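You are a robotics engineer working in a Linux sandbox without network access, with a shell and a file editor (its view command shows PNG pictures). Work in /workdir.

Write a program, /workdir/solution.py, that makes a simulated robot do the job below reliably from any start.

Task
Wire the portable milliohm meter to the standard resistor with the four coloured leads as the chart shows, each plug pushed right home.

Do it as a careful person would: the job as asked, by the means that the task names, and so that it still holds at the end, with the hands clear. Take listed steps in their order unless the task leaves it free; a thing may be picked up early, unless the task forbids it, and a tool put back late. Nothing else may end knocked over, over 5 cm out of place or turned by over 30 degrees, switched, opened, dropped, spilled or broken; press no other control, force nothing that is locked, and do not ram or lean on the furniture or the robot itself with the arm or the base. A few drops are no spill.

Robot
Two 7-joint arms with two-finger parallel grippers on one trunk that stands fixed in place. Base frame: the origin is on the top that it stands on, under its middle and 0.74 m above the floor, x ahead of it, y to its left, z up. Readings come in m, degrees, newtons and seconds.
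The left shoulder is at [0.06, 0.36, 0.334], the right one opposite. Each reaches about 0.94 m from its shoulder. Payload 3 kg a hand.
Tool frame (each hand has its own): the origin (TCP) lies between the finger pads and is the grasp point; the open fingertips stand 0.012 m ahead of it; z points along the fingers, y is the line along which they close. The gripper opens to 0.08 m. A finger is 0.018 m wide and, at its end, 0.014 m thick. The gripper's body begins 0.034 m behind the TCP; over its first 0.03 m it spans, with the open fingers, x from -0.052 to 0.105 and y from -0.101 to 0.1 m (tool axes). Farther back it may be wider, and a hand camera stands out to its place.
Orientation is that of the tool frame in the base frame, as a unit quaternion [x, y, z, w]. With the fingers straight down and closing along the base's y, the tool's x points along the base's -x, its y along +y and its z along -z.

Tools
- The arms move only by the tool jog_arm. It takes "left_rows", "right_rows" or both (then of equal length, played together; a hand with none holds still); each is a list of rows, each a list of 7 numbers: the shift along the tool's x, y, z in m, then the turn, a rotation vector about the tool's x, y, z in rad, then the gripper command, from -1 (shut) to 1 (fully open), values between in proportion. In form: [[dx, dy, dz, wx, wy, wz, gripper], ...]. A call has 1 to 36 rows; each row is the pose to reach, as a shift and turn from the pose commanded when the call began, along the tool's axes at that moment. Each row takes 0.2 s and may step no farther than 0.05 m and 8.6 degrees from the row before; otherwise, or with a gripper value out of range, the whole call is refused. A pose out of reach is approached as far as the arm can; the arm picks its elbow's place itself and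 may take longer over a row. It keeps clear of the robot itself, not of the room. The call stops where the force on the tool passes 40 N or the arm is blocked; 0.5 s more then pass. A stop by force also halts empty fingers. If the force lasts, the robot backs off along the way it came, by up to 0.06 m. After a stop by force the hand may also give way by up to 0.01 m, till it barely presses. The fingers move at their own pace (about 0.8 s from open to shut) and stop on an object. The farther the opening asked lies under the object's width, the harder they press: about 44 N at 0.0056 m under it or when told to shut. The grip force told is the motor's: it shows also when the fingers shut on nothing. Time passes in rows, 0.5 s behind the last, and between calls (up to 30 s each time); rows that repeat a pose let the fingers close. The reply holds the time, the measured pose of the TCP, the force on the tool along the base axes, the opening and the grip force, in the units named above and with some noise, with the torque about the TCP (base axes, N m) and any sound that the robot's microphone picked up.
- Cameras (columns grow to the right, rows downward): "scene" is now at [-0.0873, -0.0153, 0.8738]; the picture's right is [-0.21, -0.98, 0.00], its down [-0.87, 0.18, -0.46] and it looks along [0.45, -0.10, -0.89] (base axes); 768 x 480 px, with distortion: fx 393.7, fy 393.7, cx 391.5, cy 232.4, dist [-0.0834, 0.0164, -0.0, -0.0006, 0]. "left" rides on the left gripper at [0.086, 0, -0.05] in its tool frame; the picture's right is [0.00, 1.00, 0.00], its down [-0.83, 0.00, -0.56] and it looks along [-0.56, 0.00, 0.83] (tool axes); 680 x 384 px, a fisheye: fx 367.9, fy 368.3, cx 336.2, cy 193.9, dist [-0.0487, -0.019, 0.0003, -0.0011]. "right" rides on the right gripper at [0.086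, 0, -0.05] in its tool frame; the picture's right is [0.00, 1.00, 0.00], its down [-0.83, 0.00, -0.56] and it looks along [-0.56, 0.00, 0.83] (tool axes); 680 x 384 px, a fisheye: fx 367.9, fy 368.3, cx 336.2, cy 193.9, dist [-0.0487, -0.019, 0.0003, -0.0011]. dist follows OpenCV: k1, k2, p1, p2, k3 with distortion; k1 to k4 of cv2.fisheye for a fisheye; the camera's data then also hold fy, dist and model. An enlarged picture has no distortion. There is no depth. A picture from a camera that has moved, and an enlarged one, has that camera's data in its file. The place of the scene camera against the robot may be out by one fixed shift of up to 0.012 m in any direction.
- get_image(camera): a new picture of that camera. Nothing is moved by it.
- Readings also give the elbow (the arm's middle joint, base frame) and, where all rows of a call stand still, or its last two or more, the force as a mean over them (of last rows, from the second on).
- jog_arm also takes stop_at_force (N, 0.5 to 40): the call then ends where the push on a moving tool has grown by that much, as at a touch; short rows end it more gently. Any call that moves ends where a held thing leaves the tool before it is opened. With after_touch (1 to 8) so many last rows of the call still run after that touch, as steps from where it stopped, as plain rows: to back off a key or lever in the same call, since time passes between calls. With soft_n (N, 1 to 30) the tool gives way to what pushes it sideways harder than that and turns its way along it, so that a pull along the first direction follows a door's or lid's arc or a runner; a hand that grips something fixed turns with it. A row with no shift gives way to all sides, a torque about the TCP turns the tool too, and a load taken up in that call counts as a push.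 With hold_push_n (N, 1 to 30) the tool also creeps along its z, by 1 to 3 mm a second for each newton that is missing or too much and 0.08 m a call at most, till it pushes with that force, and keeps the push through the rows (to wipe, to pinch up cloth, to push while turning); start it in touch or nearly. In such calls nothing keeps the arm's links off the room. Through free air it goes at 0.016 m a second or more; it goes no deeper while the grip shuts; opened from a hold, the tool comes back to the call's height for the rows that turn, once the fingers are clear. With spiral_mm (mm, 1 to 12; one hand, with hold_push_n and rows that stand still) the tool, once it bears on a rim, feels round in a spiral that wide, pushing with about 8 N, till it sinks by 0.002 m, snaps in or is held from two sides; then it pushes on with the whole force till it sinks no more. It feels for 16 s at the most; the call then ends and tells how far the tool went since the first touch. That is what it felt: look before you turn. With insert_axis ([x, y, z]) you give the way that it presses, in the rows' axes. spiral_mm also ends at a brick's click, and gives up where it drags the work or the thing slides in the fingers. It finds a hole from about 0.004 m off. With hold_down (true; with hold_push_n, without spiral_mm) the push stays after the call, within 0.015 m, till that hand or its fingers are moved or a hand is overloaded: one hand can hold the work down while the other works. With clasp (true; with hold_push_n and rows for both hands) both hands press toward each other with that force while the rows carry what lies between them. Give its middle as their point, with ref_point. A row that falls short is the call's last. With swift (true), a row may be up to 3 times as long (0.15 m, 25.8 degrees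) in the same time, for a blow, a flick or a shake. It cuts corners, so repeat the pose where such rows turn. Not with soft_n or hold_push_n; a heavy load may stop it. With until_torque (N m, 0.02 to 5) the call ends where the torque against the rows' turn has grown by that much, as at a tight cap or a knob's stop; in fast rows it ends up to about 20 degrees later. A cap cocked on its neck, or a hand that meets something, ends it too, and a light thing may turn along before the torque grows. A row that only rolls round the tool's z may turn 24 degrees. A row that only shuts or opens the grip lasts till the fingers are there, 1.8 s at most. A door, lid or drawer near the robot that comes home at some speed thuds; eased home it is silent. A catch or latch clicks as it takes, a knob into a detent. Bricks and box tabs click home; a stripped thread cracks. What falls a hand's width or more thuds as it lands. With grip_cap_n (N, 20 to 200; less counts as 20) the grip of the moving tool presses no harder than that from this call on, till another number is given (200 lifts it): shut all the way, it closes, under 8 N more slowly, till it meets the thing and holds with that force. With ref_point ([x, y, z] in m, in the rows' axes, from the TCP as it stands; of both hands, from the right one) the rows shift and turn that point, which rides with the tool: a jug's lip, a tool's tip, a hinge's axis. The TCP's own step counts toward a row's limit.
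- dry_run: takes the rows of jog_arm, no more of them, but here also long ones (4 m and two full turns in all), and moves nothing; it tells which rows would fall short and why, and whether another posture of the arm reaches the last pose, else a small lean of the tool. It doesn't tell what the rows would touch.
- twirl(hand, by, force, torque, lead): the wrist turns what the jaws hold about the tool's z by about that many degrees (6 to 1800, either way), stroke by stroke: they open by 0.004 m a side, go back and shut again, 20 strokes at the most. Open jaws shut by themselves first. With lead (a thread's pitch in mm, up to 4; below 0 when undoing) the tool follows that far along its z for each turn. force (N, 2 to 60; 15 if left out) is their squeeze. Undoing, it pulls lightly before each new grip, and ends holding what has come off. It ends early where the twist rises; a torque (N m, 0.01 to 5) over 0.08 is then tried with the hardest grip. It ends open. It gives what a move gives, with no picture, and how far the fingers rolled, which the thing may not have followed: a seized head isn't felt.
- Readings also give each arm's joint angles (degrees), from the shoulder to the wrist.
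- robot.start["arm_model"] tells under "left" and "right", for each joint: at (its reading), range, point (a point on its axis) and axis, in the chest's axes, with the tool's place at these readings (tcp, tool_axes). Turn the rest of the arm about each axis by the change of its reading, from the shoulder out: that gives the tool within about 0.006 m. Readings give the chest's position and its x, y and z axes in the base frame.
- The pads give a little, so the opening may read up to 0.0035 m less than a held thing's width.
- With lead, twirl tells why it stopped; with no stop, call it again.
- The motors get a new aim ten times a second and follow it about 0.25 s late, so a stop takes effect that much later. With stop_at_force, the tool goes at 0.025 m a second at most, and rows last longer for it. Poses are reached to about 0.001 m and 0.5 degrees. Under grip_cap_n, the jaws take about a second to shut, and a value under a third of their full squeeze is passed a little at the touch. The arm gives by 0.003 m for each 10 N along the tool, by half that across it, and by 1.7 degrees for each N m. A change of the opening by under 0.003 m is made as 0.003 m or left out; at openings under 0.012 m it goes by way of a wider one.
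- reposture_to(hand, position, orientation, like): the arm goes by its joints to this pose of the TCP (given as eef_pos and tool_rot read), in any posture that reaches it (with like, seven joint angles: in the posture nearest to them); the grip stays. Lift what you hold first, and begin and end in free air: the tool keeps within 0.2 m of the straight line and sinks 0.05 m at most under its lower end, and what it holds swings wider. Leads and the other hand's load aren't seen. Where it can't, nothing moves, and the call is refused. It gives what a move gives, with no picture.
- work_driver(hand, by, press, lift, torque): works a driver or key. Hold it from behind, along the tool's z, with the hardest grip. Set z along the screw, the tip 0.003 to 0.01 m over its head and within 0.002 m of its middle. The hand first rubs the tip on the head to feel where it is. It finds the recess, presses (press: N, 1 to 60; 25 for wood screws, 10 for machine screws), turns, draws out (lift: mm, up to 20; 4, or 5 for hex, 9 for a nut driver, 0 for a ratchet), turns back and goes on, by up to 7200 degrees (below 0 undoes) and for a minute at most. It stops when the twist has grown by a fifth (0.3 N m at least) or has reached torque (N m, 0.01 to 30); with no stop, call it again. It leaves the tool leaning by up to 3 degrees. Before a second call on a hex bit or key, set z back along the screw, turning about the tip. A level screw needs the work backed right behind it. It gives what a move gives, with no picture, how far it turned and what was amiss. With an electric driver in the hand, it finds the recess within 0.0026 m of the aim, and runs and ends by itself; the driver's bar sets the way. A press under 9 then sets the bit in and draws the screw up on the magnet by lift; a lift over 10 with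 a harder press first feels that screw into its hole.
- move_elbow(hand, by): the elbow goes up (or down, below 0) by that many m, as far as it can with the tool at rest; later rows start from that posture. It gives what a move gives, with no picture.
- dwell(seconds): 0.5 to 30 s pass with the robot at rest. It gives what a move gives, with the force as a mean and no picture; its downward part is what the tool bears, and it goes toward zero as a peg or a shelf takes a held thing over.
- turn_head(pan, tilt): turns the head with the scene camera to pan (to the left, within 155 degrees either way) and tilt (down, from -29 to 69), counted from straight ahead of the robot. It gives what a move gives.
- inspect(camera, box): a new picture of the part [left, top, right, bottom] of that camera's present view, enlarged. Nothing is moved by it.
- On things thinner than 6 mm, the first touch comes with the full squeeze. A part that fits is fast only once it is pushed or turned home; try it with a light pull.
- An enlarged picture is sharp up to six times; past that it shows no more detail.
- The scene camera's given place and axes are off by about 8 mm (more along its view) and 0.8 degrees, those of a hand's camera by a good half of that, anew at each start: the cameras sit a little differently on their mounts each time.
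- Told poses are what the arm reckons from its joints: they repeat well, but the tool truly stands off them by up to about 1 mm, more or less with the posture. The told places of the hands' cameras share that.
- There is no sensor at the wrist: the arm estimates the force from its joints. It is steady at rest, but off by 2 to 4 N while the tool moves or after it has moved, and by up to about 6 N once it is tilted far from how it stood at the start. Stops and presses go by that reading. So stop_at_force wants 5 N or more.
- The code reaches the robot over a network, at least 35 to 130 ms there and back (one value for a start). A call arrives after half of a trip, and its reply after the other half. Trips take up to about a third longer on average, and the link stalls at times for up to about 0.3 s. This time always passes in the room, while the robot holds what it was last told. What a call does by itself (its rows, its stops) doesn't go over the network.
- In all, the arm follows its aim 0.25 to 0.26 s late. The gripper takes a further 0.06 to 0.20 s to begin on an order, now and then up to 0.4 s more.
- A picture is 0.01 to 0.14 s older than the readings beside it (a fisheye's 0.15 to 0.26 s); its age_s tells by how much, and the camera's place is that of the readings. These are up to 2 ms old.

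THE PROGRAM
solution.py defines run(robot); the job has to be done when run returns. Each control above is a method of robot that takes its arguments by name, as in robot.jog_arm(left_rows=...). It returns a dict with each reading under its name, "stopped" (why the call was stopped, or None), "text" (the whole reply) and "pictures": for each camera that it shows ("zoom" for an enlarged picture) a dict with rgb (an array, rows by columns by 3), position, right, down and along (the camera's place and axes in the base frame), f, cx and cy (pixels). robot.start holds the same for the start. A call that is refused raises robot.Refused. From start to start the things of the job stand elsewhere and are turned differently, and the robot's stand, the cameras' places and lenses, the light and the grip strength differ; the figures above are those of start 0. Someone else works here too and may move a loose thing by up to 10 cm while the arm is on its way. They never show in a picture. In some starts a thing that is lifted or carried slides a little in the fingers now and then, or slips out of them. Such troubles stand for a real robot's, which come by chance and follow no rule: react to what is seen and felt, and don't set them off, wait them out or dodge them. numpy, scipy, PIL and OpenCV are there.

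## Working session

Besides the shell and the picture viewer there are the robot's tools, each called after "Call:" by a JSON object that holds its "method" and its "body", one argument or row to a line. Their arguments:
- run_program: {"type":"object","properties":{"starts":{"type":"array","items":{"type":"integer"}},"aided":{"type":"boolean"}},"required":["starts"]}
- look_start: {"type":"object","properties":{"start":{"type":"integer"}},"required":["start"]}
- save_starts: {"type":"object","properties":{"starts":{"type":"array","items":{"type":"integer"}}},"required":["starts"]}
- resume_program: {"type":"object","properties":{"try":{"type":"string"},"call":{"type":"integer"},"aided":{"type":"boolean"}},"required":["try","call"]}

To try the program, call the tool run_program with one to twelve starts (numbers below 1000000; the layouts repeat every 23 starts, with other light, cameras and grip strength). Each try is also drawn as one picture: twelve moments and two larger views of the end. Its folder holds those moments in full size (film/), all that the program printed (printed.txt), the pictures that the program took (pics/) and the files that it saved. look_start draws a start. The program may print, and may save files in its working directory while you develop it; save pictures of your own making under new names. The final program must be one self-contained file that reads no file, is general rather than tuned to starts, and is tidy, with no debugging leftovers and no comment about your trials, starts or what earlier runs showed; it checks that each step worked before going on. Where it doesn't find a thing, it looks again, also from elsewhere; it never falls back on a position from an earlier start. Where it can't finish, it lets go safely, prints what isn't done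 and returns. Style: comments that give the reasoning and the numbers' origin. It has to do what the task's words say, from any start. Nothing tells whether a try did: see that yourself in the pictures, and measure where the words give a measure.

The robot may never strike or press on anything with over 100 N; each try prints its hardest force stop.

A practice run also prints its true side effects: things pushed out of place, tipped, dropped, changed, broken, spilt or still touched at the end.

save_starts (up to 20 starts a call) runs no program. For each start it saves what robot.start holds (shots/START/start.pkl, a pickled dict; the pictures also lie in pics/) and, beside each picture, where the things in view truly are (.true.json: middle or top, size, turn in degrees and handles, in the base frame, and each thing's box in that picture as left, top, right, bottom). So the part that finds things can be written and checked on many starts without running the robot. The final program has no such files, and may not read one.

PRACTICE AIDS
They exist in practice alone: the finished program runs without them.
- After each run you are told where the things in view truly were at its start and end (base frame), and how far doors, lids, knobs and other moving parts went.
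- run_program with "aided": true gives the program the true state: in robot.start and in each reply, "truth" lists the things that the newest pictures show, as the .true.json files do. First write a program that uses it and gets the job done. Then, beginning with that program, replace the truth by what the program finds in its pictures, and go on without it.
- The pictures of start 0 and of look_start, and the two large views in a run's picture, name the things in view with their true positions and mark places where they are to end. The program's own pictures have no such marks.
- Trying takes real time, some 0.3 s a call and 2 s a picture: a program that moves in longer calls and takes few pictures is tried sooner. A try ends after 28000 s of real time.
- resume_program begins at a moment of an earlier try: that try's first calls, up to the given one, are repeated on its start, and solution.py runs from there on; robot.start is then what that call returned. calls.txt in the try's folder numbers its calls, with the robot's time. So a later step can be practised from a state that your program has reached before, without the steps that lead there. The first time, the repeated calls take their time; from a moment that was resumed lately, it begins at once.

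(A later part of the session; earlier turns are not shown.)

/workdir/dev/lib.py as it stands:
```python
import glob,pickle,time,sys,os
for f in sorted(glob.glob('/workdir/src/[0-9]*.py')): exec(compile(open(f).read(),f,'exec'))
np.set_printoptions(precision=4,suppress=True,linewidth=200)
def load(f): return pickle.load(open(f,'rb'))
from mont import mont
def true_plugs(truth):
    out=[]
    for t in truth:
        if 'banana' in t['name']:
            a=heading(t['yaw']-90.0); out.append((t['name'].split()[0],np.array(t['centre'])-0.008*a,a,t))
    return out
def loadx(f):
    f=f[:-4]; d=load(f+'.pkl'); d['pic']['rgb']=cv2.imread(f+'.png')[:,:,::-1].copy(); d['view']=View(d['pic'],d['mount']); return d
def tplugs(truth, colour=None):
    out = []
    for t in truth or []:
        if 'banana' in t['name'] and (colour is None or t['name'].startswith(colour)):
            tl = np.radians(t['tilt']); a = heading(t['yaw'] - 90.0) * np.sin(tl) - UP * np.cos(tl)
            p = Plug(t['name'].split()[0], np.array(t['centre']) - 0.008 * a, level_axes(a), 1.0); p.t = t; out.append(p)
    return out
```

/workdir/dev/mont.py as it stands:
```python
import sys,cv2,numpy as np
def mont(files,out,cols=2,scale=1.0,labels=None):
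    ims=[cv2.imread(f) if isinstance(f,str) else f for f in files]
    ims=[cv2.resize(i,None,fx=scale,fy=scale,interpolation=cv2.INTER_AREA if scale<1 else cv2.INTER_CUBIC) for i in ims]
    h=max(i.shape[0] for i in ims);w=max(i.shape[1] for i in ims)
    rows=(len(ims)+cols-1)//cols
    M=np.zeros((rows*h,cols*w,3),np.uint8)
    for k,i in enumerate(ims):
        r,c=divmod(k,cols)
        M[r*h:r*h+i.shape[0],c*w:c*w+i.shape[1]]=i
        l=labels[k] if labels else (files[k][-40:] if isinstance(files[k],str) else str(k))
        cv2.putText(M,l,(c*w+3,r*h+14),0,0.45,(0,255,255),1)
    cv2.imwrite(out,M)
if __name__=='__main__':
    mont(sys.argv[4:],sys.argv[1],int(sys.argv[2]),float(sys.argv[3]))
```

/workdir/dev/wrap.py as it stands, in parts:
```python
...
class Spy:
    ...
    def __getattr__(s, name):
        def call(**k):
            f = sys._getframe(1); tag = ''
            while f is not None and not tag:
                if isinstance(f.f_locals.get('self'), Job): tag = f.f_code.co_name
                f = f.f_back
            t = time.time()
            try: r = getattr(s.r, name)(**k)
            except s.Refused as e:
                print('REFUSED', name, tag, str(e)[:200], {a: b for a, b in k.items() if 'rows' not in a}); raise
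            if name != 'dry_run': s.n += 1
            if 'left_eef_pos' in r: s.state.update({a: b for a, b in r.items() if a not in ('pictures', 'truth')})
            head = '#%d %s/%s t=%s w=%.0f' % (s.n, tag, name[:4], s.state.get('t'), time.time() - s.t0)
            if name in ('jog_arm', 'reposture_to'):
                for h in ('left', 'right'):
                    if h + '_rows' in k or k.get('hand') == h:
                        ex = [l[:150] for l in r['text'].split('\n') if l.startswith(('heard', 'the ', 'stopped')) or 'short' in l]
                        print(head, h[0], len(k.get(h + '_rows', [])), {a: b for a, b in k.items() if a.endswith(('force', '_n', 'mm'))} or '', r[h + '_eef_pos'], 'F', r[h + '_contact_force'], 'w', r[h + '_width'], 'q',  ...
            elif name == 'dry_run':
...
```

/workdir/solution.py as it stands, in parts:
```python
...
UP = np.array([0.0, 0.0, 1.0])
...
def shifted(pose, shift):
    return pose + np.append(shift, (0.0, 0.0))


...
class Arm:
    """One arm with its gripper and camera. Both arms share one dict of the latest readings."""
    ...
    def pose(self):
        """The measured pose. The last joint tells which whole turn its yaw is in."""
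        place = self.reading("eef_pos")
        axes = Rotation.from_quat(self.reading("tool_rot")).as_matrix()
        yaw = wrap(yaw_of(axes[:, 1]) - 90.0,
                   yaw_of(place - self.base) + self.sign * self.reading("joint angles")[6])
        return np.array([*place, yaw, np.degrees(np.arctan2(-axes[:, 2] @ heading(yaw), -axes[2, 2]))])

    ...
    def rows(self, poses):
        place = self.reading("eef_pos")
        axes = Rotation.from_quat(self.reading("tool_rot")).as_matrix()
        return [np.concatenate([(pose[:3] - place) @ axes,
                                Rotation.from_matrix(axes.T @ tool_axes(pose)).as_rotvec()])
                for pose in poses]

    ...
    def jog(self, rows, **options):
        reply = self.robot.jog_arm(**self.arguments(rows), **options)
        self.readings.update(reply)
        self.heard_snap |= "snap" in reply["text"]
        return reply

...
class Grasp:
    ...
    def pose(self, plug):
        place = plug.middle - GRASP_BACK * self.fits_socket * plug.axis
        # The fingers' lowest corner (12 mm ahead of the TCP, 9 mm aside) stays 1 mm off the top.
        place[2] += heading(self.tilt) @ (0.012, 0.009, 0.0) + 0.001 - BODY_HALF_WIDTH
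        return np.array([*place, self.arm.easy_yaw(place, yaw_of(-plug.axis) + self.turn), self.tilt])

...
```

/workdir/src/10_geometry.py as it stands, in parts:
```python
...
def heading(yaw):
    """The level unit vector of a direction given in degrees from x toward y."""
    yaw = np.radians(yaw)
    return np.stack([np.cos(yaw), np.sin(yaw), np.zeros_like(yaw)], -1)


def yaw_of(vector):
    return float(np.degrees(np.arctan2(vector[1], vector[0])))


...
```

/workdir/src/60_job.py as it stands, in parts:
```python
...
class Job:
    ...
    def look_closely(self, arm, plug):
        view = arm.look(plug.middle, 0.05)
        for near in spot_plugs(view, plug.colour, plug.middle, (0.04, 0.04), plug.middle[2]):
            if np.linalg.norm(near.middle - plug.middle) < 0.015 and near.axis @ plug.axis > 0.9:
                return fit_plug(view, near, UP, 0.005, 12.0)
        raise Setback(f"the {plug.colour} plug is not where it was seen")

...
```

View /tmp/m.png

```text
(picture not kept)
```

```bash
cd /workdir/runs && p(){ sed -n "/^#$2 /,/^#$3 /p" 013_start$1/printed.txt | grep -v "^      T" | cut -c1-420; echo; }; p 13 424 429; p 13 468 473; p 13 559 563; p 21 432 437; p 7 176 181; p 19 181 185; p 21 312 316
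```

```text
#424 approach/jog_ t=603.3 w=1431 l 14  [0.487, 0.3186, 0.21] F [1.2, 0.3, 0.2] w 0.0303 q [72, -33, -82, 151, -164, 9, -58] 
#424 approach/dry_ t=603.3 w=1431 every row is in reach
#425 approach/jog_ t=604.8 w=1432 l 4  [0.4773, 0.3204, 0.055] F [1.5, -0.5, 0.4] w 0.0303 q [79, -82, -122, 151, -164, 33, -113] 
#426 look_closely/insp t=604.8 w=1434 x426_left_look_closely
#427 take/jog_ t=606.2 w=1435 l 1  [0.4752, 0.3217, 0.0351] F [2.6, -0.3, 0.2] w 0.0245 q [70, -96, -128, 152, -164, 38, -130] 
#428 take/jog_ t=607.6 w=1437 l 4 {'stop_at_force': 8.0} [0.4746, 0.3237, 0.0208] F [1.5, -0.4, 1.9] w 0.0245 q [68, -99, -130, 150, -164, 38, -133] ['left hand out of reach, approached as far as the arm can: row 4 (row 4: joint 2, 5 at its end (1 is at the shoulder); short by 0.006 m and 1.0 degrees']
Setback: something is in the way at the red lead
#429 lift/jog_ t=609.2 w=1438 l 5  [0.4748, 0.3235, 0.0461] F [1.9, 0.8, -0.4] w 0.0245 q [73, -90, -125, 152, -162, 37, -124] 

#468 approach/jog_ t=671.1 w=1515 l 14  [0.486, 0.3203, 0.2096] F [0.2, -0.3, 1.1] w 0.0303 q [72, -33, -82, 151, -164, 9, -58] 
#468 approach/dry_ t=671.1 w=1516 every row is in reach
#469 approach/jog_ t=672.7 w=1517 l 4  [0.4755, 0.3218, 0.0557] F [2.0, -0.4, 1.4] w 0.0303 q [78, -82, -122, 152, -164, 34, -113] 
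#470 look_closely/insp t=672.7 w=1518 x470_left_look_closely
#471 take/jog_ t=674.2 w=1520 l 1  [0.4767, 0.3216, 0.0357] F [2.0, -0.3, 0.5] w 0.0241 q [68, -99, -129, 152, -164, 42, -131] 
#472 take/jog_ t=675.0 w=1521 l 5 {'stop_at_force': 8.0} [0.4767, 0.3217, 0.0356] F [2.0, -0.3, 0.6] w 0.0241 q [68, -99, -129, 152, -164, 42, -131] ['left hand out of reach, approached as far as the arm can: row 1 (row 1: joint 2, 5 at its end (1 is at the shoulder); short by 0.006 m and 1.0 degrees']
Setback: something is in the way at the red lead
#473 lift/jog_ t=676.6 w=1523 l 5  [0.4769, 0.3217, 0.0606] F [2.3, 0.1, -0.1] w 0.0241 q [73, -90, -123, 154, -162, 40, -121] 

#559 approach/jog_ t=807.4 w=1690 l 4  [0.4757, 0.3203, 0.0564] F [2.7, 0.6, 1.5] w 0.0299 q [78, -82, -122, 152, -163, 33, -114] 
#560 look_closely/insp t=807.4 w=1691 x560_left_look_closely
#561 take/jog_ t=809.6 w=1693 l 1  [0.4751, 0.3202, 0.0325] F [1.5, -1.0, 0.9] w 0.0238 q [70, -96, -128, 151, -164, 38, -131] 
#562 take/jog_ t=811.0 w=1695 l 4 {'stop_at_force': 8.0} [0.4754, 0.3211, 0.0222] F [1.9, -0.9, 1.7] w 0.0238 q [69, -99, -130, 150, -164, 38, -134] ['left hand out of reach, approached as far as the arm can: row 4 (row 4: joint 2, 5 at its end (1 is at the shoulder); short by 0.006 m and 1.0 degrees']
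Setback: something is in the way at the red lead
#563 lift/jog_ t=812.8 w=1697 l 6  [0.4753, 0.3209, 0.0468] F [0.9, 0.0, 0.8] w 0.0238 q [75, -89, -124, 152, -163, 37, -122] 

#432 approach/jog_ t=607.6 w=1750 r 19  [0.4065, -0.6505, 0.2109] F [-0.4, -3.4, 0.4] w 0.0298 q [0, -11, -44, 152, -145, 17, -36] 
#432 approach/dry_ t=607.6 w=1750 every row is in reach
#433 approach/jog_ t=609.5 w=1752 r 4  [0.405, -0.6498, 0.0548] F [-0.7, -3.3, 0.6] w 0.0298 q [-55, 19, 15, 148, -164, 37, -11] 
#434 look_closely/insp t=609.5 w=1753 x434_right_look_closely
#435 take/jog_ t=610.6 w=1755 r 1  [0.4059, -0.6504, 0.0358] F [0.8, -2.3, -0.3] w 0.0238 q [-104, 40, 53, 150, -163, 48, -43] 
#436 take/jog_ t=611.4 w=1755 r 5 {'stop_at_force': 8.0} [0.4054, -0.6499, 0.0357] F [0.6, -3.3, -0.9] w 0.0238 q [-105, 40, 53, 150, -163, 48, -42] ['right hand out of reach, approached as far as the arm can: row 1 (row 1: joint 5 at its end (1 is at the shoulder); short by 0.005 m and 1.0 degrees)']
Setback: something is in the way at the black lead
#437 lift/jog_ t=613.1 w=1757 l 6  [0.2128, 0.6859, 0.3597] F [-0.6, -2.4, -1.8] w 0.0795 q [-63, -21, -2, 134, 0, 87, 0] 

#176 approach/jog_ t=244.4 w=478 r 13  [0.3125, -0.7286, 0.2103] F [0.1, 2.7, 0.3] w 0.0296 q [-8, -12, -40, 155, -96, 44, -48] 
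#176 approach/dry_ t=244.4 w=478 every row is in reach
#177 approach/jog_ t=245.9 w=480 r 5  [0.2409, -0.6213, 0.0544] F [1.2, 1.2, 0.5] w 0.0296 q [0, 13, -37, 165, -116, 41, 0] 
#178 look_closely/insp t=245.9 w=481 x178_right_look_closely
#179 take/jog_ t=247.3 w=482 r 1  [0.2398, -0.6196, 0.0344] F [-0.2, 1.0, 0.8] w 0.0237 q [-1, 19, -35, 162, -118, 39, 5] 
#180 take/jog_ t=248.6 w=486 r 4 {'stop_at_force': 8.0} [0.239, -0.6203, 0.0267] F [1.0, 3.0, 0.4] w 0.0237 q [-2, 22, -34, 161, -118, 39, 7] ["stopped in row 4 (right hand): the force on the tool changed by as much as was asked; the commanded pose now lies on the row's line, as far along as t"]
Setback: something is in the way at the green lead
#181 lift/jog_ t=250.3 w=492 l 6  [0.2122, 0.6861, 0.3587] F [1.5, -0.8, 1.3] w 0.0796 q [-62, -21, -2, 134, -1, 87, 1] 

#181 look_closely/insp t=272.6 w=467 x181_right_look_closely
#182 take/jog_ t=274.2 w=470 r 1  [0.3373, -0.6216, 0.0334] F [0.7, -0.1, -0.8] w 0.0241 q [4, 27, -29, 145, -56, 43, -21] 
#183 take/jog_ t=275.8 w=475 r 4 {'stop_at_force': 8.0} [0.3381, -0.6206, 0.0157] F [-0.8, -0.4, 0.2] w 0.0241 q [4, 31, -29, 144, -57, 41, -20] 
#184 take/jog_ t=277.2 w=479 r 2  [0.3382, -0.6205, 0.0158] F [-0.7, -0.2, 0.1] w 0.0019 q [4, 31, -29, 144, -57, 41, -20] 
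#185 take/jog_ t=278.5 w=484 r 2  [0.3382, -0.6205, 0.0158] F [-0.8, -0.2, -0.1] w 0.0237 q [4, 31, -29, 144, -57, 41, -20] 

#312 look_closely/insp t=426.8 w=1121 x312_right_look_closely
#313 take/jog_ t=428.1 w=1127 r 1  [0.2802, -0.5721, 0.0336] F [-1.8, -1.5, -1.6] w 0.0238 q [-10, 25, -48, 162, 105, 68, 7] 
#314 take/jog_ t=429.5 w=1132 r 4 {'stop_at_force': 8.0} [0.2805, -0.5718, 0.0164] F [-1.3, -2.3, -0.4] w 0.0238 q [-12, 30, -45, 161, 108, 70, 5] 
#315 take/jog_ t=430.8 w=1138 r 2  [0.2801, -0.572, 0.0176] F [-2.5, -2.5, 3.1] w 0.0019 q [-12, 30, -45, 161, 108, 71, 5] 
#316 take/jog_ t=432.4 w=1144 r 2  [0.2799, -0.5721, 0.018] F [-1.8, -2.3, -1.2] w 0.024 q [-12, 30, -46, 161, 108, 70, 5] 
```

```bash
cd /workdir/dev && cat > t18.py <<'EOF'
from lib import *
out=[]
for f in sorted(glob.glob('../runs/01[23]*/x*look_closely.pkl')):
    d=load(f); side=f.split('_')[-3]; st=d['state']; P=np.array(st[side+'_eef_pos']); A=Rotation.from_quat(st[side+'_tool_rot']).as_matrix()
    base=np.array([0.06,0.36 if side=='left' else -0.36,0.334]); J=P-0.207*A[:,2]-base; q=st[side+'_joint angles']
    out.append((A[:,2]@heading(yaw_of(J)),A[:,2]@heading(yaw_of(P-base)),np.hypot(*J[:2]),np.degrees(np.arccos(-A[2,2])),np.round(q)))
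for o in sorted(out,key=lambda o:o[0])[-28:]: print('%.2f %.2f r %.2f tilt %.0f'%o[:4],o[4])
print(load('../shots/0/start.pkl')['arm_model']['left']['range'])
EOF
python3 t18.py; cd ../runs; for s in 4 7 19 3; do grep -B1 "^HOME z" 013_start$s/printed.txt | grep press | head -3 | cut -c1-110; done; grep "^SURVEY -1" 013_start21/printed.txt | tail -6 | cut -c1-300; sed -n 1,40p ../dev/e8.py
```

```text
0.04 0.36 r 0.26 tilt 43 [   7.    8.   -6.  165. -100.   41.   -9.]
0.04 0.43 r 0.26 tilt 50 [ -9.  17. -51. 165. 105.  61.   9.]
0.07 0.45 r 0.25 tilt 50 [   2.   10.  -11.  165. -104.   47.   -5.]
0.08 0.37 r 0.35 tilt 50 [ 18.  20.  26. 150. -98.  56. -17.]
0.09 0.40 r 0.32 tilt 50 [  3.  16.  -9. 154. -97.  46. -12.]
0.12 0.45 r 0.29 tilt 50 [   6.   13.    4.  159. -104.   48.  -10.]
0.13 0.48 r 0.25 tilt 50 [ -6.  15. -49. 165. 111.  59.  11.]
0.13 0.48 r 0.26 tilt 50 [   5.   11.    3.  163. -108.   48.   -7.]
0.14 0.47 r 0.27 tilt 50 [   5.   12.    3.  161. -107.   48.   -8.]
0.14 0.49 r 0.26 tilt 51 [   5.   11.    2.  163. -108.   49.   -7.]
0.17 0.52 r 0.24 tilt 50 [   3.   10.  -11.  166. -112.   46.   -4.]
0.22 0.55 r 0.23 tilt 50 [  -0.   13.  -37.  165. -116.   41.   -0.]
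0.25 0.57 r 0.23 tilt 50 [   1.   10.  -12.  166. -119.   46.   -3.]
0.26 0.50 r 0.23 tilt 43 [  -4.   10.  -41.  164. -121.   33.   -5.]
0.26 0.50 r 0.24 tilt 43 [  -7.    9.  -31.  164. -120.   35.   -6.]
0.35 0.57 r 0.30 tilt 50 [  -1.   19.  -34.  154. -119.   36.   -6.]
0.49 0.66 r 0.25 tilt 50 [   5.   15.  -32.  159. -136.   39.    0.]
0.52 0.67 r 0.24 tilt 50 [   2.   13.  -14.  161. -139.   43.   -3.]
0.56 0.68 r 0.27 tilt 50 [   6.   17.  -29.  155. -141.   37.    0.]
0.60 0.71 r 0.23 tilt 50 [  -2.   17.  -43.  160. -148.   38.    8.]
0.63 0.66 r 0.28 tilt 43 [  92.  -61. -118.  150. -159.   28.  -93.]
0.64 0.66 r 0.28 tilt 43 [  92.  -61. -118.  149. -160.   28.  -93.]
0.65 0.72 r 0.24 tilt 50 [   4.   17.  -37.  158. -154.   38.    7.]
0.66 0.67 r 0.32 tilt 43 [ -38.   19.   -1.  144. -163.   26.   -7.]
0.70 0.74 r 0.27 tilt 50 [  78.  -82. -122.  152. -163.   33. -114.]
0.71 0.74 r 0.27 tilt 50 [  79.  -82. -122.  151. -164.   33. -113.]
0.71 0.74 r 0.27 tilt 50 [  78.  -82. -122.  152. -164.   34. -113.]
0.74 0.75 r 0.30 tilt 50 [ -55.   19.   15.  148. -164.   37.  -11.]
[[-164.0, 164.0], [-99.0, 99.0], [-164.0, 164.0], [6.0, 174.0], [-164.0, 164.0], [-33.0, 179.0], [-209.0, 119.0]]
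#59 press/jog_ t=94.0 w=153 l 1  [0.2927, -0.0273, 0.0932] F [-1.4, -0.6, 13.3] w 0.0113 q [42, 23, 7, 127, 30
#97 press/jog_ t=150.6 w=278 l 1  [0.2959, -0.2197, 0.0911] F [0.1, -3.3, 15.8] w 0.0113 q [53, 47, 5, 86, 35,
#175 press/jog_ t=236.0 w=483 r 1  [0.2982, -0.3, 0.0952] F [-2.4, 2.5, 10.6] w 0.0113 q [20, 2, -10, 158, 8, 
#59 press/jog_ t=87.0 w=151 l 1  [0.2427, -0.0783, 0.0942] F [-1.6, 1.9, 13.8] w 0.0112 q [44, 25, 12, 125, 33
#115 press/jog_ t=154.9 w=328 l 1  [0.2444, -0.27, 0.0931] F [-4.4, -0.7, 16.3] w 0.0112 q [59, 50, 6, 82, 37,
#160 press/jog_ t=220.2 w=452 r 1  [0.2496, -0.35, 0.094] F [1.5, 0.0, 5.8] w 0.0112 q [52, -3, -52, 166, -2, 
#57 press/jog_ t=91.0 w=155 l 1  [0.2426, -0.0778, 0.0909] F [0.4, 5.0, 12.5] w 0.0115 q [45, 25, 12, 125, 34,
#117 press/jog_ t=178.3 w=315 l 1  [0.25, -0.2707, 0.0934] F [0.7, 7.6, 18.1] w 0.0115 q [50, 53, 17, 80, 30, 
#163 press/jog_ t=244.7 w=438 r 1  [0.2493, -0.3499, 0.096] F [1.8, 0.4, 5.3] w 0.0111 q [32, -4, -31, 166, -1
#56 press/jog_ t=95.6 w=156 l 1  [0.2924, 0.0722, 0.0947] F [-0.6, 2.4, 13.1] w 0.0112 q [44, 15, -3, 140, 30,
#123 press/jog_ t=191.0 w=338 l 1  [0.2973, -0.1203, 0.0943] F [-0.7, 0.9, 13.6] w 0.0116 q [59, 37, -8, 105, 
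#169 press/jog_ t=261.8 w=464 r 1  [0.2999, -0.2001, 0.0944] F [-1.1, 3.5, 6.9] w 0.0112 q [39, 11, -14, 148, 
SURVEY -1 0.31 [('black', [0.375, -0.434, 0.006], -160, 0.74)]
SURVEY -1 0.31 [('black', [0.375, -0.434, 0.006], -160, 0.71)]
SURVEY -1 0.31 [('black', [0.375, -0.435, 0.006], -160, 0.71)]
SURVEY -1 0.31 [('black', [0.376, -0.435, 0.006], -160, 0.67)]
SURVEY -1 0.31 [('black', [0.374, -0.433, 0.006], -160, 0.74)]
SURVEY -1 0.31 [('black', [0.376, -0.434, 0.006], -160, 0.65)]

def run(robot):
    readings=dict(robot.start)
    print(list(readings))
    robot.start['arm_model']={'left':{'point':[[0.06,0.36,0]]},'right':{'point':[[0.06,-0.36,0]]}}
    a=Arm(robot,readings,'left'); b=Arm(robot,readings,'right'); a.opening=0
    obs=pose_with(CAMERA_PLACE,np.array([0.28,-0.45,0.23]),-90,95)
    try:
        r=robot.reposture_to(hand='right',position=list(map(float,obs[:3])),orientation=list(map(float,Rotation.from_matrix(tool_axes(obs)).as_quat())),like=[-40,20,0,130,0,100,30]); print(r['text']); readings.update(r)
    except robot.Refused as e: print('REFUSED',e); b.move(obs)
    print(b.pose(),obs)
    for i in range(3):
        v=b.look(); p=b.reading('eef_pos'); R=Rotation.from_quat(b.reading('tool_rot')).as_matrix()
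        print(p,b.reading('tool_rot'),v.picture['position'],((v.picture['position']-p)@R*1000).round(1),v.picture['along']@R)
        readings.update(robot.dwell(seconds=0.5))
    tip=np.array([0.0216,0,0.0393]); sock=np.array([0.2822,0.0222,0.0684])
    for d in (15,10,7):
        over=pose_with(tip,sock+[0,0,0.006],-180,-42+d)
        if d==15:
            a.move(shifted(over,[0,0,0.04])); b.look(sock+[0,0,0.07],0.05); a.look()
        a.move(over,step=0.01); a.move(over)
        for i in range(2):
            v=a.look(); p=a.reading('eef_pos'); R=Rotation.from_quat(a.reading('tool_rot')).as_matrix()
            print(p,a.reading('tool_rot'),v.picture['position'],((v.picture['position']-p)@R*1000).round(1),v.picture['along']@R)
            readings.update(robot.dwell(seconds=0.5))
        home=shifted(over,[0,0,-0.0224])
        a.feel(home,7,step=0.003)
        left=a.pose()[2]-home[2]; print('LEFT',d,left*1000)
        axis=[float(x) for x in -UP@tool_axes(over)]
        a.jog(np.zeros((2,6)),hold_push_n=12,spiral_mm=3,insert_axis=axis)
        left=a.pose()[2]-home[2]; print('LEFT',left*1000)
        b.look(sock+[0,0,0.02],0.05); show('yellow'); show('meter')
        if d<15:
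          for i in range(2):
            a.jog(np.zeros((6,6)),hold_push_n=18 if d==10 else 30,insert_axis=axis)
            left=a.pose()[2]-home[2]; print('LEFT',left*1000, a.reading('wrist_torque'))
          b.look(sock+[0,0,0.02],0.05); show('yellow'); show('meter')
        if d>7: a.jog(a.rows(a.path([shifted(a.pose(),[0,0,0.025])],0.005)))
```

```bash
cd /workdir && cat src/*.py | grep -v '^\s*#@' > solution.py && cat >> solution.py <<'EOF'

def run(robot):
    readings=dict(robot.start)
    robot.start['arm_model']={'left':{'point':[[0.06,0.36,0]]},'right':{'point':[[0.06,-0.36,0]]}}
    robot.start['pictures']={h:robot.get_image(camera=h)['pictures'][h] for h in ('left','right')}
    a=Arm(robot,readings,'left'); a.opening=0.0
    def show():
        r=robot.get_image(camera='right')
        print([(t['name'][:14],t['centre'],t.get('tilt')) for t in r['truth'] if t['name'].startswith(('yellow ban','portable','standard'))])
    show()
    for i in range(8):
        r=a.jog(a.rows([shifted(a.pose(),0.003*UP)]*3)); print(r['left_eef_pos'],r['left_contact_force'],r['left_width'],[l for l in r['text'].split('\n') if l.startswith('heard')],r['stopped'])
        show()
    print(' '*3000)
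EOF
```

```text
(no output)
```

Call:
{"method": "resume_program", "body": {
  "try": "013_start4",
  "call": 59,
  "aided": true
}}

```text
start 4: the program ran to its end; ended at 93 s after 19 calls; force stops 0; side effects: kelvin yellow lead b is still touched; picture: runs/014_start4/film.png
truly, at the start (base frame, m): yellow test lead middle [0.292, 0.245, 0.003]; yellow banana plug middle [0.141, 0.274, 0.006], turned -93.0 degrees; yellow banana plug middle [0.139, 0.234, 0.006], turned -93.0 degrees; red test lead middle [0.395, 0.311, 0.003]; red banana plug middle [0.24, 0.303, 0.006], turned -79.0 degrees; red banana plug middle [0.247, 0.264, 0.006], turned -79.0 degrees; black test lead middle [0.355, -0.609, 0.003]; black banana plug middle [0.228, -0.52, 0.006], turned -114.0 degrees; black banana plug middle [0.211, -0.555, 0.006], turned -116.0 degrees; green test lead middle [0.439, -0.593, 0.004]; green banana plug middle [0.283, -0.621, 0.006], turned -71.0 degrees; green banana plug middle [0.303, -0.657, 0.006], turned -80.0 degrees; wiring chart middle [0.639, -0.1, 0.133], turned -90.0 degrees; standard resistor middle [0.317, -0.26, 0.04], turned -90.0 degrees; portable milliohm meter middle [0.317, -0.05, 0.04], turned -90.0 degrees; four-wire kit board middle [0.372, -0.14, 0.006], turned -90.0 degrees
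truly, at the end (base frame, m): yellow test lead middle [0.294, 0.092, 0.078]; yellow banana plug middle [0.409, 0.307, 0.007], turned 99.0 degrees; yellow banana plug middle [0.282, -0.027, 0.17], turned 101.0 degrees; red test lead middle [0.395, 0.311, 0.003]; red banana plug middle [0.24, 0.304, 0.006], turned -80.0 degrees; red banana plug middle [0.247, 0.263, 0.006], turned -79.0 degrees; black test lead middle [0.355, -0.609, 0.003]; black banana plug middle [0.211, -0.555, 0.006], turned -116.0 degrees; green test lead middle [0.439, -0.593, 0.004]; portable milliohm meter middle [0.317, -0.05, 0.04], turned -90.0 degrees; standard resistor middle [0.317, -0.26, 0.04], turned -90.0 degrees; four-wire kit board middle [0.372, -0.14, 0.006], turned -90.0 degrees; wiring chart middle [0.639, -0.1, 0.133], turned -90.0 degrees
```

Call:
{"method": "resume_program", "body": {
  "try": "013_start19",
  "call": 117,
  "aided": true
}}

```text
start 19: the program ran to its end; ended at 178 s after 19 calls; force stops 0; side effects: kelvin yellow lead b is still touched; picture: runs/015_start19/film.png
truly, at the start (base frame, m): yellow test lead middle [0.235, 0.134, 0.003]; yellow banana plug middle [0.111, 0.227, 0.006], turned -119.0 degrees; yellow banana plug middle [0.091, 0.192, 0.006], turned -119.0 degrees; red test lead middle [0.42, 0.209, 0.003]; red banana plug middle [0.312, 0.252, 0.006], turned -129.0 degrees; red banana plug middle [0.287, 0.221, 0.006], turned -128.0 degrees; black test lead middle [0.24, -0.647, 0.003]; black banana plug middle [0.107, -0.592, 0.006], turned -123.0 degrees; black banana plug middle [0.085, -0.626, 0.006], turned -123.0 degrees; green test lead middle [0.35, -0.762, 0.003]; green banana plug middle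 [0.227, -0.669, 0.006], turned -120.0 degrees; green banana plug middle [0.207, -0.704, 0.006], turned -120.0 degrees; standard resistor middle [0.267, -0.31, 0.04], turned -90.0 degrees; wiring chart middle [0.589, -0.15, 0.133], turned -90.0 degrees; four-wire kit board middle [0.322, -0.19, 0.006], turned -90.0 degrees; portable milliohm meter middle [0.267, -0.1, 0.04], turned -90.0 degrees
truly, at the end (base frame, m): yellow test lead middle [0.188, -0.197, 0.114]; yellow banana plug middle [0.232, -0.078, 0.075], turned 90.0 degrees; yellow banana plug middle [0.24, -0.269, 0.17], turned -80.0 degrees; red test lead middle [0.42, 0.209, 0.003]; red banana plug middle [0.312, 0.252, 0.006], turned -129.0 degrees; red banana plug middle [0.287, 0.221, 0.006], turned -128.0 degrees; black test lead middle [0.24, -0.647, 0.003]; black banana plug middle [0.107, -0.592, 0.006], turned -123.0 degrees; black banana plug middle [0.085, -0.626, 0.006], turned -123.0 degrees; green banana plug middle [0.227, -0.669, 0.006], turned -120.0 degrees; green banana plug middle [0.207, -0.704, 0.006], turned -120.0 degrees; standard resistor middle [0.267, -0.31, 0.04], turned -90.0 degrees; four-wire kit board middle [0.322, -0.19, 0.006], turned -90.0 degrees; portable milliohm meter middle [0.267, -0.1, 0.04], turned -90.0 degrees; wiring chart middle [0.589, -0.15, 0.133], turned -90.0 degrees
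```

```bash
cd /workdir && ls -d runs/01[4-9]*; cat runs/014*/printed.txt runs/015*/printed.txt | cut -c1-260; sed -n 55,66p runs/013_start4/calls.txt | cut -c1-150;  sed -n 115,125p runs/013_start19/calls.txt | cut -c1-150
```

```text
runs/014_start4
runs/015_start19
[('yellow banana ', [0.409, 0.307, 0.007], 82), ('yellow banana ', [0.282, -0.027, 0.146], 0), ('portable milli', [0.317, -0.05, 0.04], 0), ('standard resis', [0.317, -0.26, 0.04], 0)]
[0.2915, -0.0251, 0.1678] [0.9, -3.3, -0.3] 0.0113 [] None
[('yellow banana ', [0.409, 0.307, 0.007], 82), ('yellow banana ', [0.281, -0.027, 0.15], 1), ('portable milli', [0.317, -0.05, 0.04], 0), ('standard resis', [0.317, -0.26, 0.04], 0)]
[0.2912, -0.0251, 0.1701] [0.6, -3.0, 0.0] 0.0113 [] None
[('yellow banana ', [0.409, 0.307, 0.007], 82), ('yellow banana ', [0.281, -0.027, 0.152], 0), ('portable milli', [0.317, -0.05, 0.04], 0), ('standard resis', [0.317, -0.26, 0.04], 0)]
[0.2923, -0.0253, 0.1735] [0.6, -2.4, -0.3] 0.0113 [] None
[('yellow banana ', [0.409, 0.307, 0.007], 82), ('yellow banana ', [0.282, -0.027, 0.155], 0), ('portable milli', [0.317, -0.05, 0.04], 0), ('standard resis', [0.317, -0.26, 0.04], 0)]
[0.2921, -0.0254, 0.1767] [0.8, -2.5, -0.8] 0.0113 [] None
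[('yellow banana ', [0.409, 0.307, 0.007], 82), ('yellow banana ', [0.282, -0.027, 0.158], 0), ('portable milli', [0.317, -0.05, 0.04], 0), ('standard resis', [0.317, -0.26, 0.04], 0)]
[0.292, -0.0254, 0.1794] [0.8, -2.1, -1.0] 0.0113 [] None
[('yellow banana ', [0.409, 0.307, 0.007], 82), ('yellow banana ', [0.282, -0.027, 0.161], 0), ('portable milli', [0.317, -0.05, 0.04], 0), ('standard resis', [0.317, -0.26, 0.04], 0)]
[0.2917, -0.0254, 0.1828] [0.7, -2.4, -0.8] 0.0113 [] None
[('yellow banana ', [0.409, 0.307, 0.007], 82), ('yellow banana ', [0.282, -0.027, 0.164], 0), ('portable milli', [0.317, -0.05, 0.04], 0), ('standard resis', [0.317, -0.26, 0.04], 0)]
[0.2919, -0.0253, 0.1855] [0.8, -2.0, -0.7] 0.0113 [] None
[('yellow banana ', [0.409, 0.307, 0.007], 82), ('yellow banana ', [0.282, -0.027, 0.167], 0), ('portable milli', [0.317, -0.05, 0.04], 0), ('standard resis', [0.317, -0.26, 0.04], 0)]
[0.2917, -0.0253, 0.1883] [0.8, -1.5, -1.4] 0.0113 [] None
[('yellow banana ', [0.409, 0.307, 0.007], 82), ('yellow banana ', [0.282, -0.027, 0.17], 0), ('portable milli', [0.317, -0.05, 0.04], 0), ('standard resis', [0.317, -0.26, 0.04], 0)]
                                                                                                                                                                                                                                                                    
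[('yellow banana ', [0.232, -0.078, 0.075], 0), ('yellow banana ', [0.24, -0.269, 0.146], 1), ('standard resis', [0.267, -0.31, 0.04], 0), ('portable milli', [0.267, -0.1, 0.04], 0)]
[0.2493, -0.2679, 0.1674] [2.1, 3.4, -2.8] 0.0115 [] None
[('yellow banana ', [0.232, -0.078, 0.075], 0), ('yellow banana ', [0.24, -0.269, 0.149], 1), ('standard resis', [0.267, -0.31, 0.04], 0), ('portable milli', [0.267, -0.1, 0.04], 0)]
[0.2491, -0.268, 0.1704] [0.2, 4.6, -1.3] 0.0115 [] None
[('yellow banana ', [0.232, -0.078, 0.075], 0), ('yellow banana ', [0.24, -0.269, 0.152], 2), ('standard resis', [0.267, -0.31, 0.04], 0), ('portable milli', [0.267, -0.1, 0.04], 0)]
[0.2492, -0.2677, 0.1731] [1.0, 3.4, -0.8] 0.0115 [] None
[('yellow banana ', [0.232, -0.078, 0.075], 0), ('yellow banana ', [0.24, -0.269, 0.154], 1), ('standard resis', [0.267, -0.31, 0.04], 0), ('portable milli', [0.267, -0.1, 0.04], 0)]
[0.2491, -0.2678, 0.1761] [0.8, 4.0, -2.0] 0.0115 [] None
[('yellow banana ', [0.232, -0.078, 0.075], 0), ('yellow banana ', [0.24, -0.269, 0.157], 1), ('standard resis', [0.267, -0.31, 0.04], 0), ('portable milli', [0.267, -0.1, 0.04], 0)]
[0.249, -0.2679, 0.1796] [1.7, 2.4, -2.5] 0.0115 [] None
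[('yellow banana ', [0.232, -0.078, 0.075], 0), ('yellow banana ', [0.24, -0.269, 0.161], 2), ('standard resis', [0.267, -0.31, 0.04], 0), ('portable milli', [0.267, -0.1, 0.04], 0)]
[0.249, -0.2678, 0.1823] [2.6, 2.8, -2.5] 0.0115 [] None
[('yellow banana ', [0.232, -0.078, 0.075], 0), ('yellow banana ', [0.24, -0.269, 0.163], 2), ('standard resis', [0.267, -0.31, 0.04], 0), ('portable milli', [0.267, -0.1, 0.04], 0)]
[0.2489, -0.2678, 0.1851] [2.6, 2.5, -1.2] 0.0115 [] None
[('yellow banana ', [0.232, -0.078, 0.075], 0), ('yellow banana ', [0.24, -0.269, 0.166], 1), ('standard resis', [0.267, -0.31, 0.04], 0), ('portable milli', [0.267, -0.1, 0.04], 0)]
[0.2489, -0.2676, 0.1882] [0.5, 2.0, -3.1] 0.0115 [] None
[('yellow banana ', [0.232, -0.078, 0.075], 0), ('yellow banana ', [0.24, -0.269, 0.17], 1), ('standard resis', [0.267, -0.31, 0.04], 0), ('portable milli', [0.267, -0.1, 0.04], 0)]
                                                                                                                                                                                                                                                                    
55 80.8 s reposture_to
56 82.0 s jog_arm
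57 82.8 s jog_arm
58 82.9 s inspect
59 83.0 s inspect
60 83.2 s inspect
61 84.8 s jog_arm
62 84.9 s inspect
63 85.0 s inspect
64 87.7 s jog_arm
65 89.6 s jog_arm
66 91.4 s jog_arm
115 166.5 s jog_arm
116 166.6 s inspect
117 166.8 s inspect
118 167.1 s inspect
119 168.8 s jog_arm
120 168.9 s inspect
121 169.2 s inspect
122 171.7 s jog_arm
123 173.8 s jog_arm
124 175.6 s jog_arm
125 177.5 s jog_arm
```

```bash
cd /workdir && grep -E " (94.0) s" runs/013_start4/calls.txt; grep -E " (178.3|91.0) s" runs/013_start19/calls.txt; sed -i "s/            if name != 'dry_run': s.n += 1/            s.n += 1/; s/print('REFUSED', name/s.n += 0; print('REFUSED', name/" dev/wrap.py
```

```text
68 94.0 s jog_arm
64 91.0 s jog_arm
126 178.3 s jog_arm
```

Call:
{"method": "resume_program", "body": {
  "try": "013_start4",
  "call": 68,
  "aided": true
}}

```text
start 4: the program ran to its end; ended at 104 s after 19 calls; force stops 0; side effects: kelvin yellow lead b is still touched; picture: runs/016_start4/film.png
truly, at the start (base frame, m): yellow test lead middle [0.292, 0.245, 0.003]; yellow banana plug middle [0.141, 0.274, 0.006], turned -93.0 degrees; yellow banana plug middle [0.139, 0.234, 0.006], turned -93.0 degrees; red test lead middle [0.395, 0.311, 0.003]; red banana plug middle [0.24, 0.303, 0.006], turned -79.0 degrees; red banana plug middle [0.247, 0.264, 0.006], turned -79.0 degrees; black test lead middle [0.355, -0.609, 0.003]; black banana plug middle [0.228, -0.52, 0.006], turned -114.0 degrees; black banana plug middle [0.211, -0.555, 0.006], turned -116.0 degrees; green test lead middle [0.439, -0.593, 0.004]; green banana plug middle [0.283, -0.621, 0.006], turned -71.0 degrees; green banana plug middle [0.303, -0.657, 0.006], turned -80.0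 degrees; wiring chart middle [0.639, -0.1, 0.133], turned -90.0 degrees; standard resistor middle [0.317, -0.26, 0.04], turned -90.0 degrees; portable milliohm meter middle [0.317, -0.05, 0.04], turned -90.0 degrees; four-wire kit board middle [0.372, -0.14, 0.006], turned -90.0 degrees
truly, at the end (base frame, m): yellow test lead middle [0.283, 0.097, 0.046]; yellow banana plug middle [0.409, 0.307, 0.007], turned 99.0 degrees; yellow banana plug middle [0.279, -0.026, 0.089], turned 91.0 degrees; red test lead middle [0.395, 0.311, 0.003]; red banana plug middle [0.24, 0.304, 0.006], turned -80.0 degrees; red banana plug middle [0.247, 0.263, 0.006], turned -79.0 degrees; black test lead middle [0.355, -0.609, 0.003]; green test lead middle [0.439, -0.593, 0.004]; portable milliohm meter middle [0.311, -0.047, 0.049], turned -89.0 degrees; standard resistor middle [0.317, -0.26, 0.04], turned -90.0 degrees; four-wire kit board middle [0.372, -0.14, 0.006], turned -90.0 degrees; wiring chart middle [0.639, -0.1, 0.133], turned -90.0 degrees
```

Call:
{"method": "resume_program", "body": {
  "try": "013_start19",
  "call": 126,
  "aided": true
}}

```text
start 19: the program ran to its end; ended at 190 s after 19 calls; force stops 0; side effects: kelvin yellow lead b is still touched; picture: runs/017_start19/film.png
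truly, at the start (base frame, m): yellow test lead middle [0.235, 0.134, 0.003]; yellow banana plug middle [0.111, 0.227, 0.006], turned -119.0 degrees; yellow banana plug middle [0.091, 0.192, 0.006], turned -119.0 degrees; red test lead middle [0.42, 0.209, 0.003]; red banana plug middle [0.312, 0.252, 0.006], turned -129.0 degrees; red banana plug middle [0.287, 0.221, 0.006], turned -128.0 degrees; black test lead middle [0.24, -0.647, 0.003]; black banana plug middle [0.107, -0.592, 0.006], turned -123.0 degrees; black banana plug middle [0.085, -0.626, 0.006], turned -123.0 degrees; green test lead middle [0.35, -0.762, 0.003]; green banana plug middle [0.227, -0.669, 0.006], turned -120.0 degrees; green banana plug middle [0.207, -0.704, 0.006], turned -120.0 degrees; standard resistor middle [0.267, -0.31, 0.04], turned -90.0 degrees; wiring chart middle [0.589, -0.15, 0.133], turned -90.0 degrees; four-wire kit board middle [0.322, -0.19, 0.006], turned -90.0 degrees; portable milliohm meter middle [0.267, -0.1, 0.04], turned -90.0 degrees
truly, at the end (base frame, m): yellow test lead middle [0.171, -0.181, 0.077]; yellow banana plug middle [0.232, -0.078, 0.075], turned 90.0 degrees; yellow banana plug middle [0.238, -0.269, 0.086], turned -90.0 degrees; red test lead middle [0.42, 0.209, 0.003]; red banana plug middle [0.312, 0.252, 0.006], turned -129.0 degrees; red banana plug middle [0.287, 0.221, 0.006], turned -128.0 degrees; standard resistor middle [0.265, -0.307, 0.047], turned -90.0 degrees; four-wire kit board middle [0.322, -0.19, 0.006], turned -90.0 degrees; portable milliohm meter middle [0.267, -0.1, 0.04], turned -90.0 degrees; wiring chart middle [0.589, -0.15, 0.133], turned -90.0 degrees
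```

```bash
cd /workdir && cat runs/016*/printed.txt runs/017*/printed.txt | cut -c1-230
```

```text
[('yellow banana ', [0.409, 0.307, 0.007], 82), ('yellow banana ', [0.282, -0.028, 0.075], 0), ('portable milli', [0.317, -0.05, 0.04], 0), ('standard resis', [0.317, -0.26, 0.04], 0)]
[0.2922, -0.0272, 0.0935] [1.3, -3.3, 3.4] 0.0113 [] None
[('yellow banana ', [0.409, 0.307, 0.007], 82), ('yellow banana ', [0.282, -0.027, 0.075], 0), ('portable milli', [0.317, -0.05, 0.04], 0), ('standard resis', [0.317, -0.26, 0.04], 0)]
[0.292, -0.0271, 0.0935] [2.9, -5.3, -5.9] 0.0113 [] None
[('yellow banana ', [0.409, 0.307, 0.007], 82), ('yellow banana ', [0.282, -0.027, 0.075], 0), ('portable milli', [0.317, -0.05, 0.04], 0), ('standard resis', [0.317, -0.26, 0.04], 0)]
[0.2917, -0.0266, 0.0935] [3.8, -5.5, -14.5] 0.0113 [] None
[('yellow banana ', [0.409, 0.307, 0.007], 82), ('yellow banana ', [0.282, -0.027, 0.075], 1), ('portable milli', [0.317, -0.05, 0.04], 0), ('standard resis', [0.317, -0.26, 0.04], 0)]
[0.291, -0.0254, 0.0951] [4.2, -3.1, -17.9] 0.0113 [] None
[('yellow banana ', [0.409, 0.307, 0.007], 82), ('yellow banana ', [0.281, -0.026, 0.077], 1), ('portable milli', [0.316, -0.048, 0.041], 1), ('standard resis', [0.317, -0.26, 0.04], 0)]
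[0.2906, -0.0251, 0.0984] [1.0, -1.2, -19.3] 0.0113 [] None
[('yellow banana ', [0.409, 0.307, 0.007], 82), ('yellow banana ', [0.28, -0.026, 0.08], 0), ('portable milli', [0.315, -0.048, 0.043], 2), ('standard resis', [0.317, -0.26, 0.04], 0)]
[0.2905, -0.0259, 0.1018] [2.3, -2.8, -20.3] 0.0113 [] None
[('yellow banana ', [0.409, 0.307, 0.007], 82), ('yellow banana ', [0.28, -0.026, 0.083], 1), ('portable milli', [0.314, -0.048, 0.045], 3), ('standard resis', [0.317, -0.26, 0.04], 0)]
[0.2905, -0.0253, 0.1042] [2.2, -2.7, -20.0] 0.0113 [] None
[('yellow banana ', [0.409, 0.307, 0.007], 82), ('yellow banana ', [0.28, -0.026, 0.086], 2), ('portable milli', [0.313, -0.047, 0.047], 4), ('standard resis', [0.317, -0.26, 0.04], 0)]
[0.2901, -0.0256, 0.1071] [0.7, -1.1, -19.5] 0.0113 [] None
[('yellow banana ', [0.409, 0.307, 0.007], 82), ('yellow banana ', [0.279, -0.026, 0.089], 4), ('portable milli', [0.311, -0.047, 0.049], 6), ('standard resis', [0.317, -0.26, 0.04], 0)]
                                                                                                                                                                                                                                      
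[('yellow banana ', [0.232, -0.078, 0.075], 0), ('yellow banana ', [0.24, -0.271, 0.075], 2), ('standard resis', [0.267, -0.31, 0.04], 0), ('portable milli', [0.267, -0.1, 0.04], 0)]
[0.2497, -0.2709, 0.0933] [1.8, 4.5, 10.9] 0.0115 [] None
[('yellow banana ', [0.232, -0.078, 0.075], 0), ('yellow banana ', [0.24, -0.271, 0.075], 2), ('standard resis', [0.267, -0.31, 0.04], 0), ('portable milli', [0.267, -0.1, 0.04], 0)]
[0.2496, -0.2707, 0.0933] [3.0, 1.6, 4.0] 0.0115 [] None
[('yellow banana ', [0.232, -0.078, 0.075], 0), ('yellow banana ', [0.239, -0.271, 0.075], 1), ('standard resis', [0.267, -0.31, 0.04], 0), ('portable milli', [0.267, -0.1, 0.04], 0)]
[0.2498, -0.2707, 0.0933] [1.5, -0.6, -3.3] 0.0115 [] None
[('yellow banana ', [0.232, -0.078, 0.075], 0), ('yellow banana ', [0.24, -0.27, 0.075], 2), ('standard resis', [0.267, -0.31, 0.04], 0), ('portable milli', [0.267, -0.1, 0.04], 0)]
[0.2496, -0.2706, 0.0934] [4.2, 0.9, -12.8] 0.0115 [] None
[('yellow banana ', [0.232, -0.078, 0.075], 0), ('yellow banana ', [0.239, -0.27, 0.075], 1), ('standard resis', [0.267, -0.31, 0.04], 0), ('portable milli', [0.267, -0.1, 0.04], 0)]
[0.2496, -0.2704, 0.096] [6.6, 0.3, -15.5] 0.0115 [] None
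[('yellow banana ', [0.232, -0.078, 0.075], 0), ('yellow banana ', [0.239, -0.27, 0.078], 1), ('standard resis', [0.267, -0.31, 0.041], 1), ('portable milli', [0.267, -0.1, 0.04], 0)]
[0.249, -0.2704, 0.098] [4.4, 1.4, -16.6] 0.0115 [] None
[('yellow banana ', [0.232, -0.078, 0.075], 0), ('yellow banana ', [0.239, -0.27, 0.08], 1), ('standard resis', [0.266, -0.31, 0.043], 2), ('portable milli', [0.267, -0.1, 0.04], 0)]
[0.2487, -0.2702, 0.1011] [3.1, 0.1, -16.8] 0.0115 [] None
[('yellow banana ', [0.232, -0.078, 0.075], 0), ('yellow banana ', [0.239, -0.27, 0.083], 1), ('standard resis', [0.266, -0.309, 0.045], 3), ('portable milli', [0.267, -0.1, 0.04], 0)]
[0.2484, -0.2699, 0.1047] [1.5, 0.8, -18.3] 0.0115 [] None
[('yellow banana ', [0.232, -0.078, 0.075], 0), ('yellow banana ', [0.238, -0.269, 0.086], 2), ('standard resis', [0.265, -0.307, 0.047], 5), ('portable milli', [0.267, -0.1, 0.04], 0)]
                                                                                                                                                                                                                                      
```

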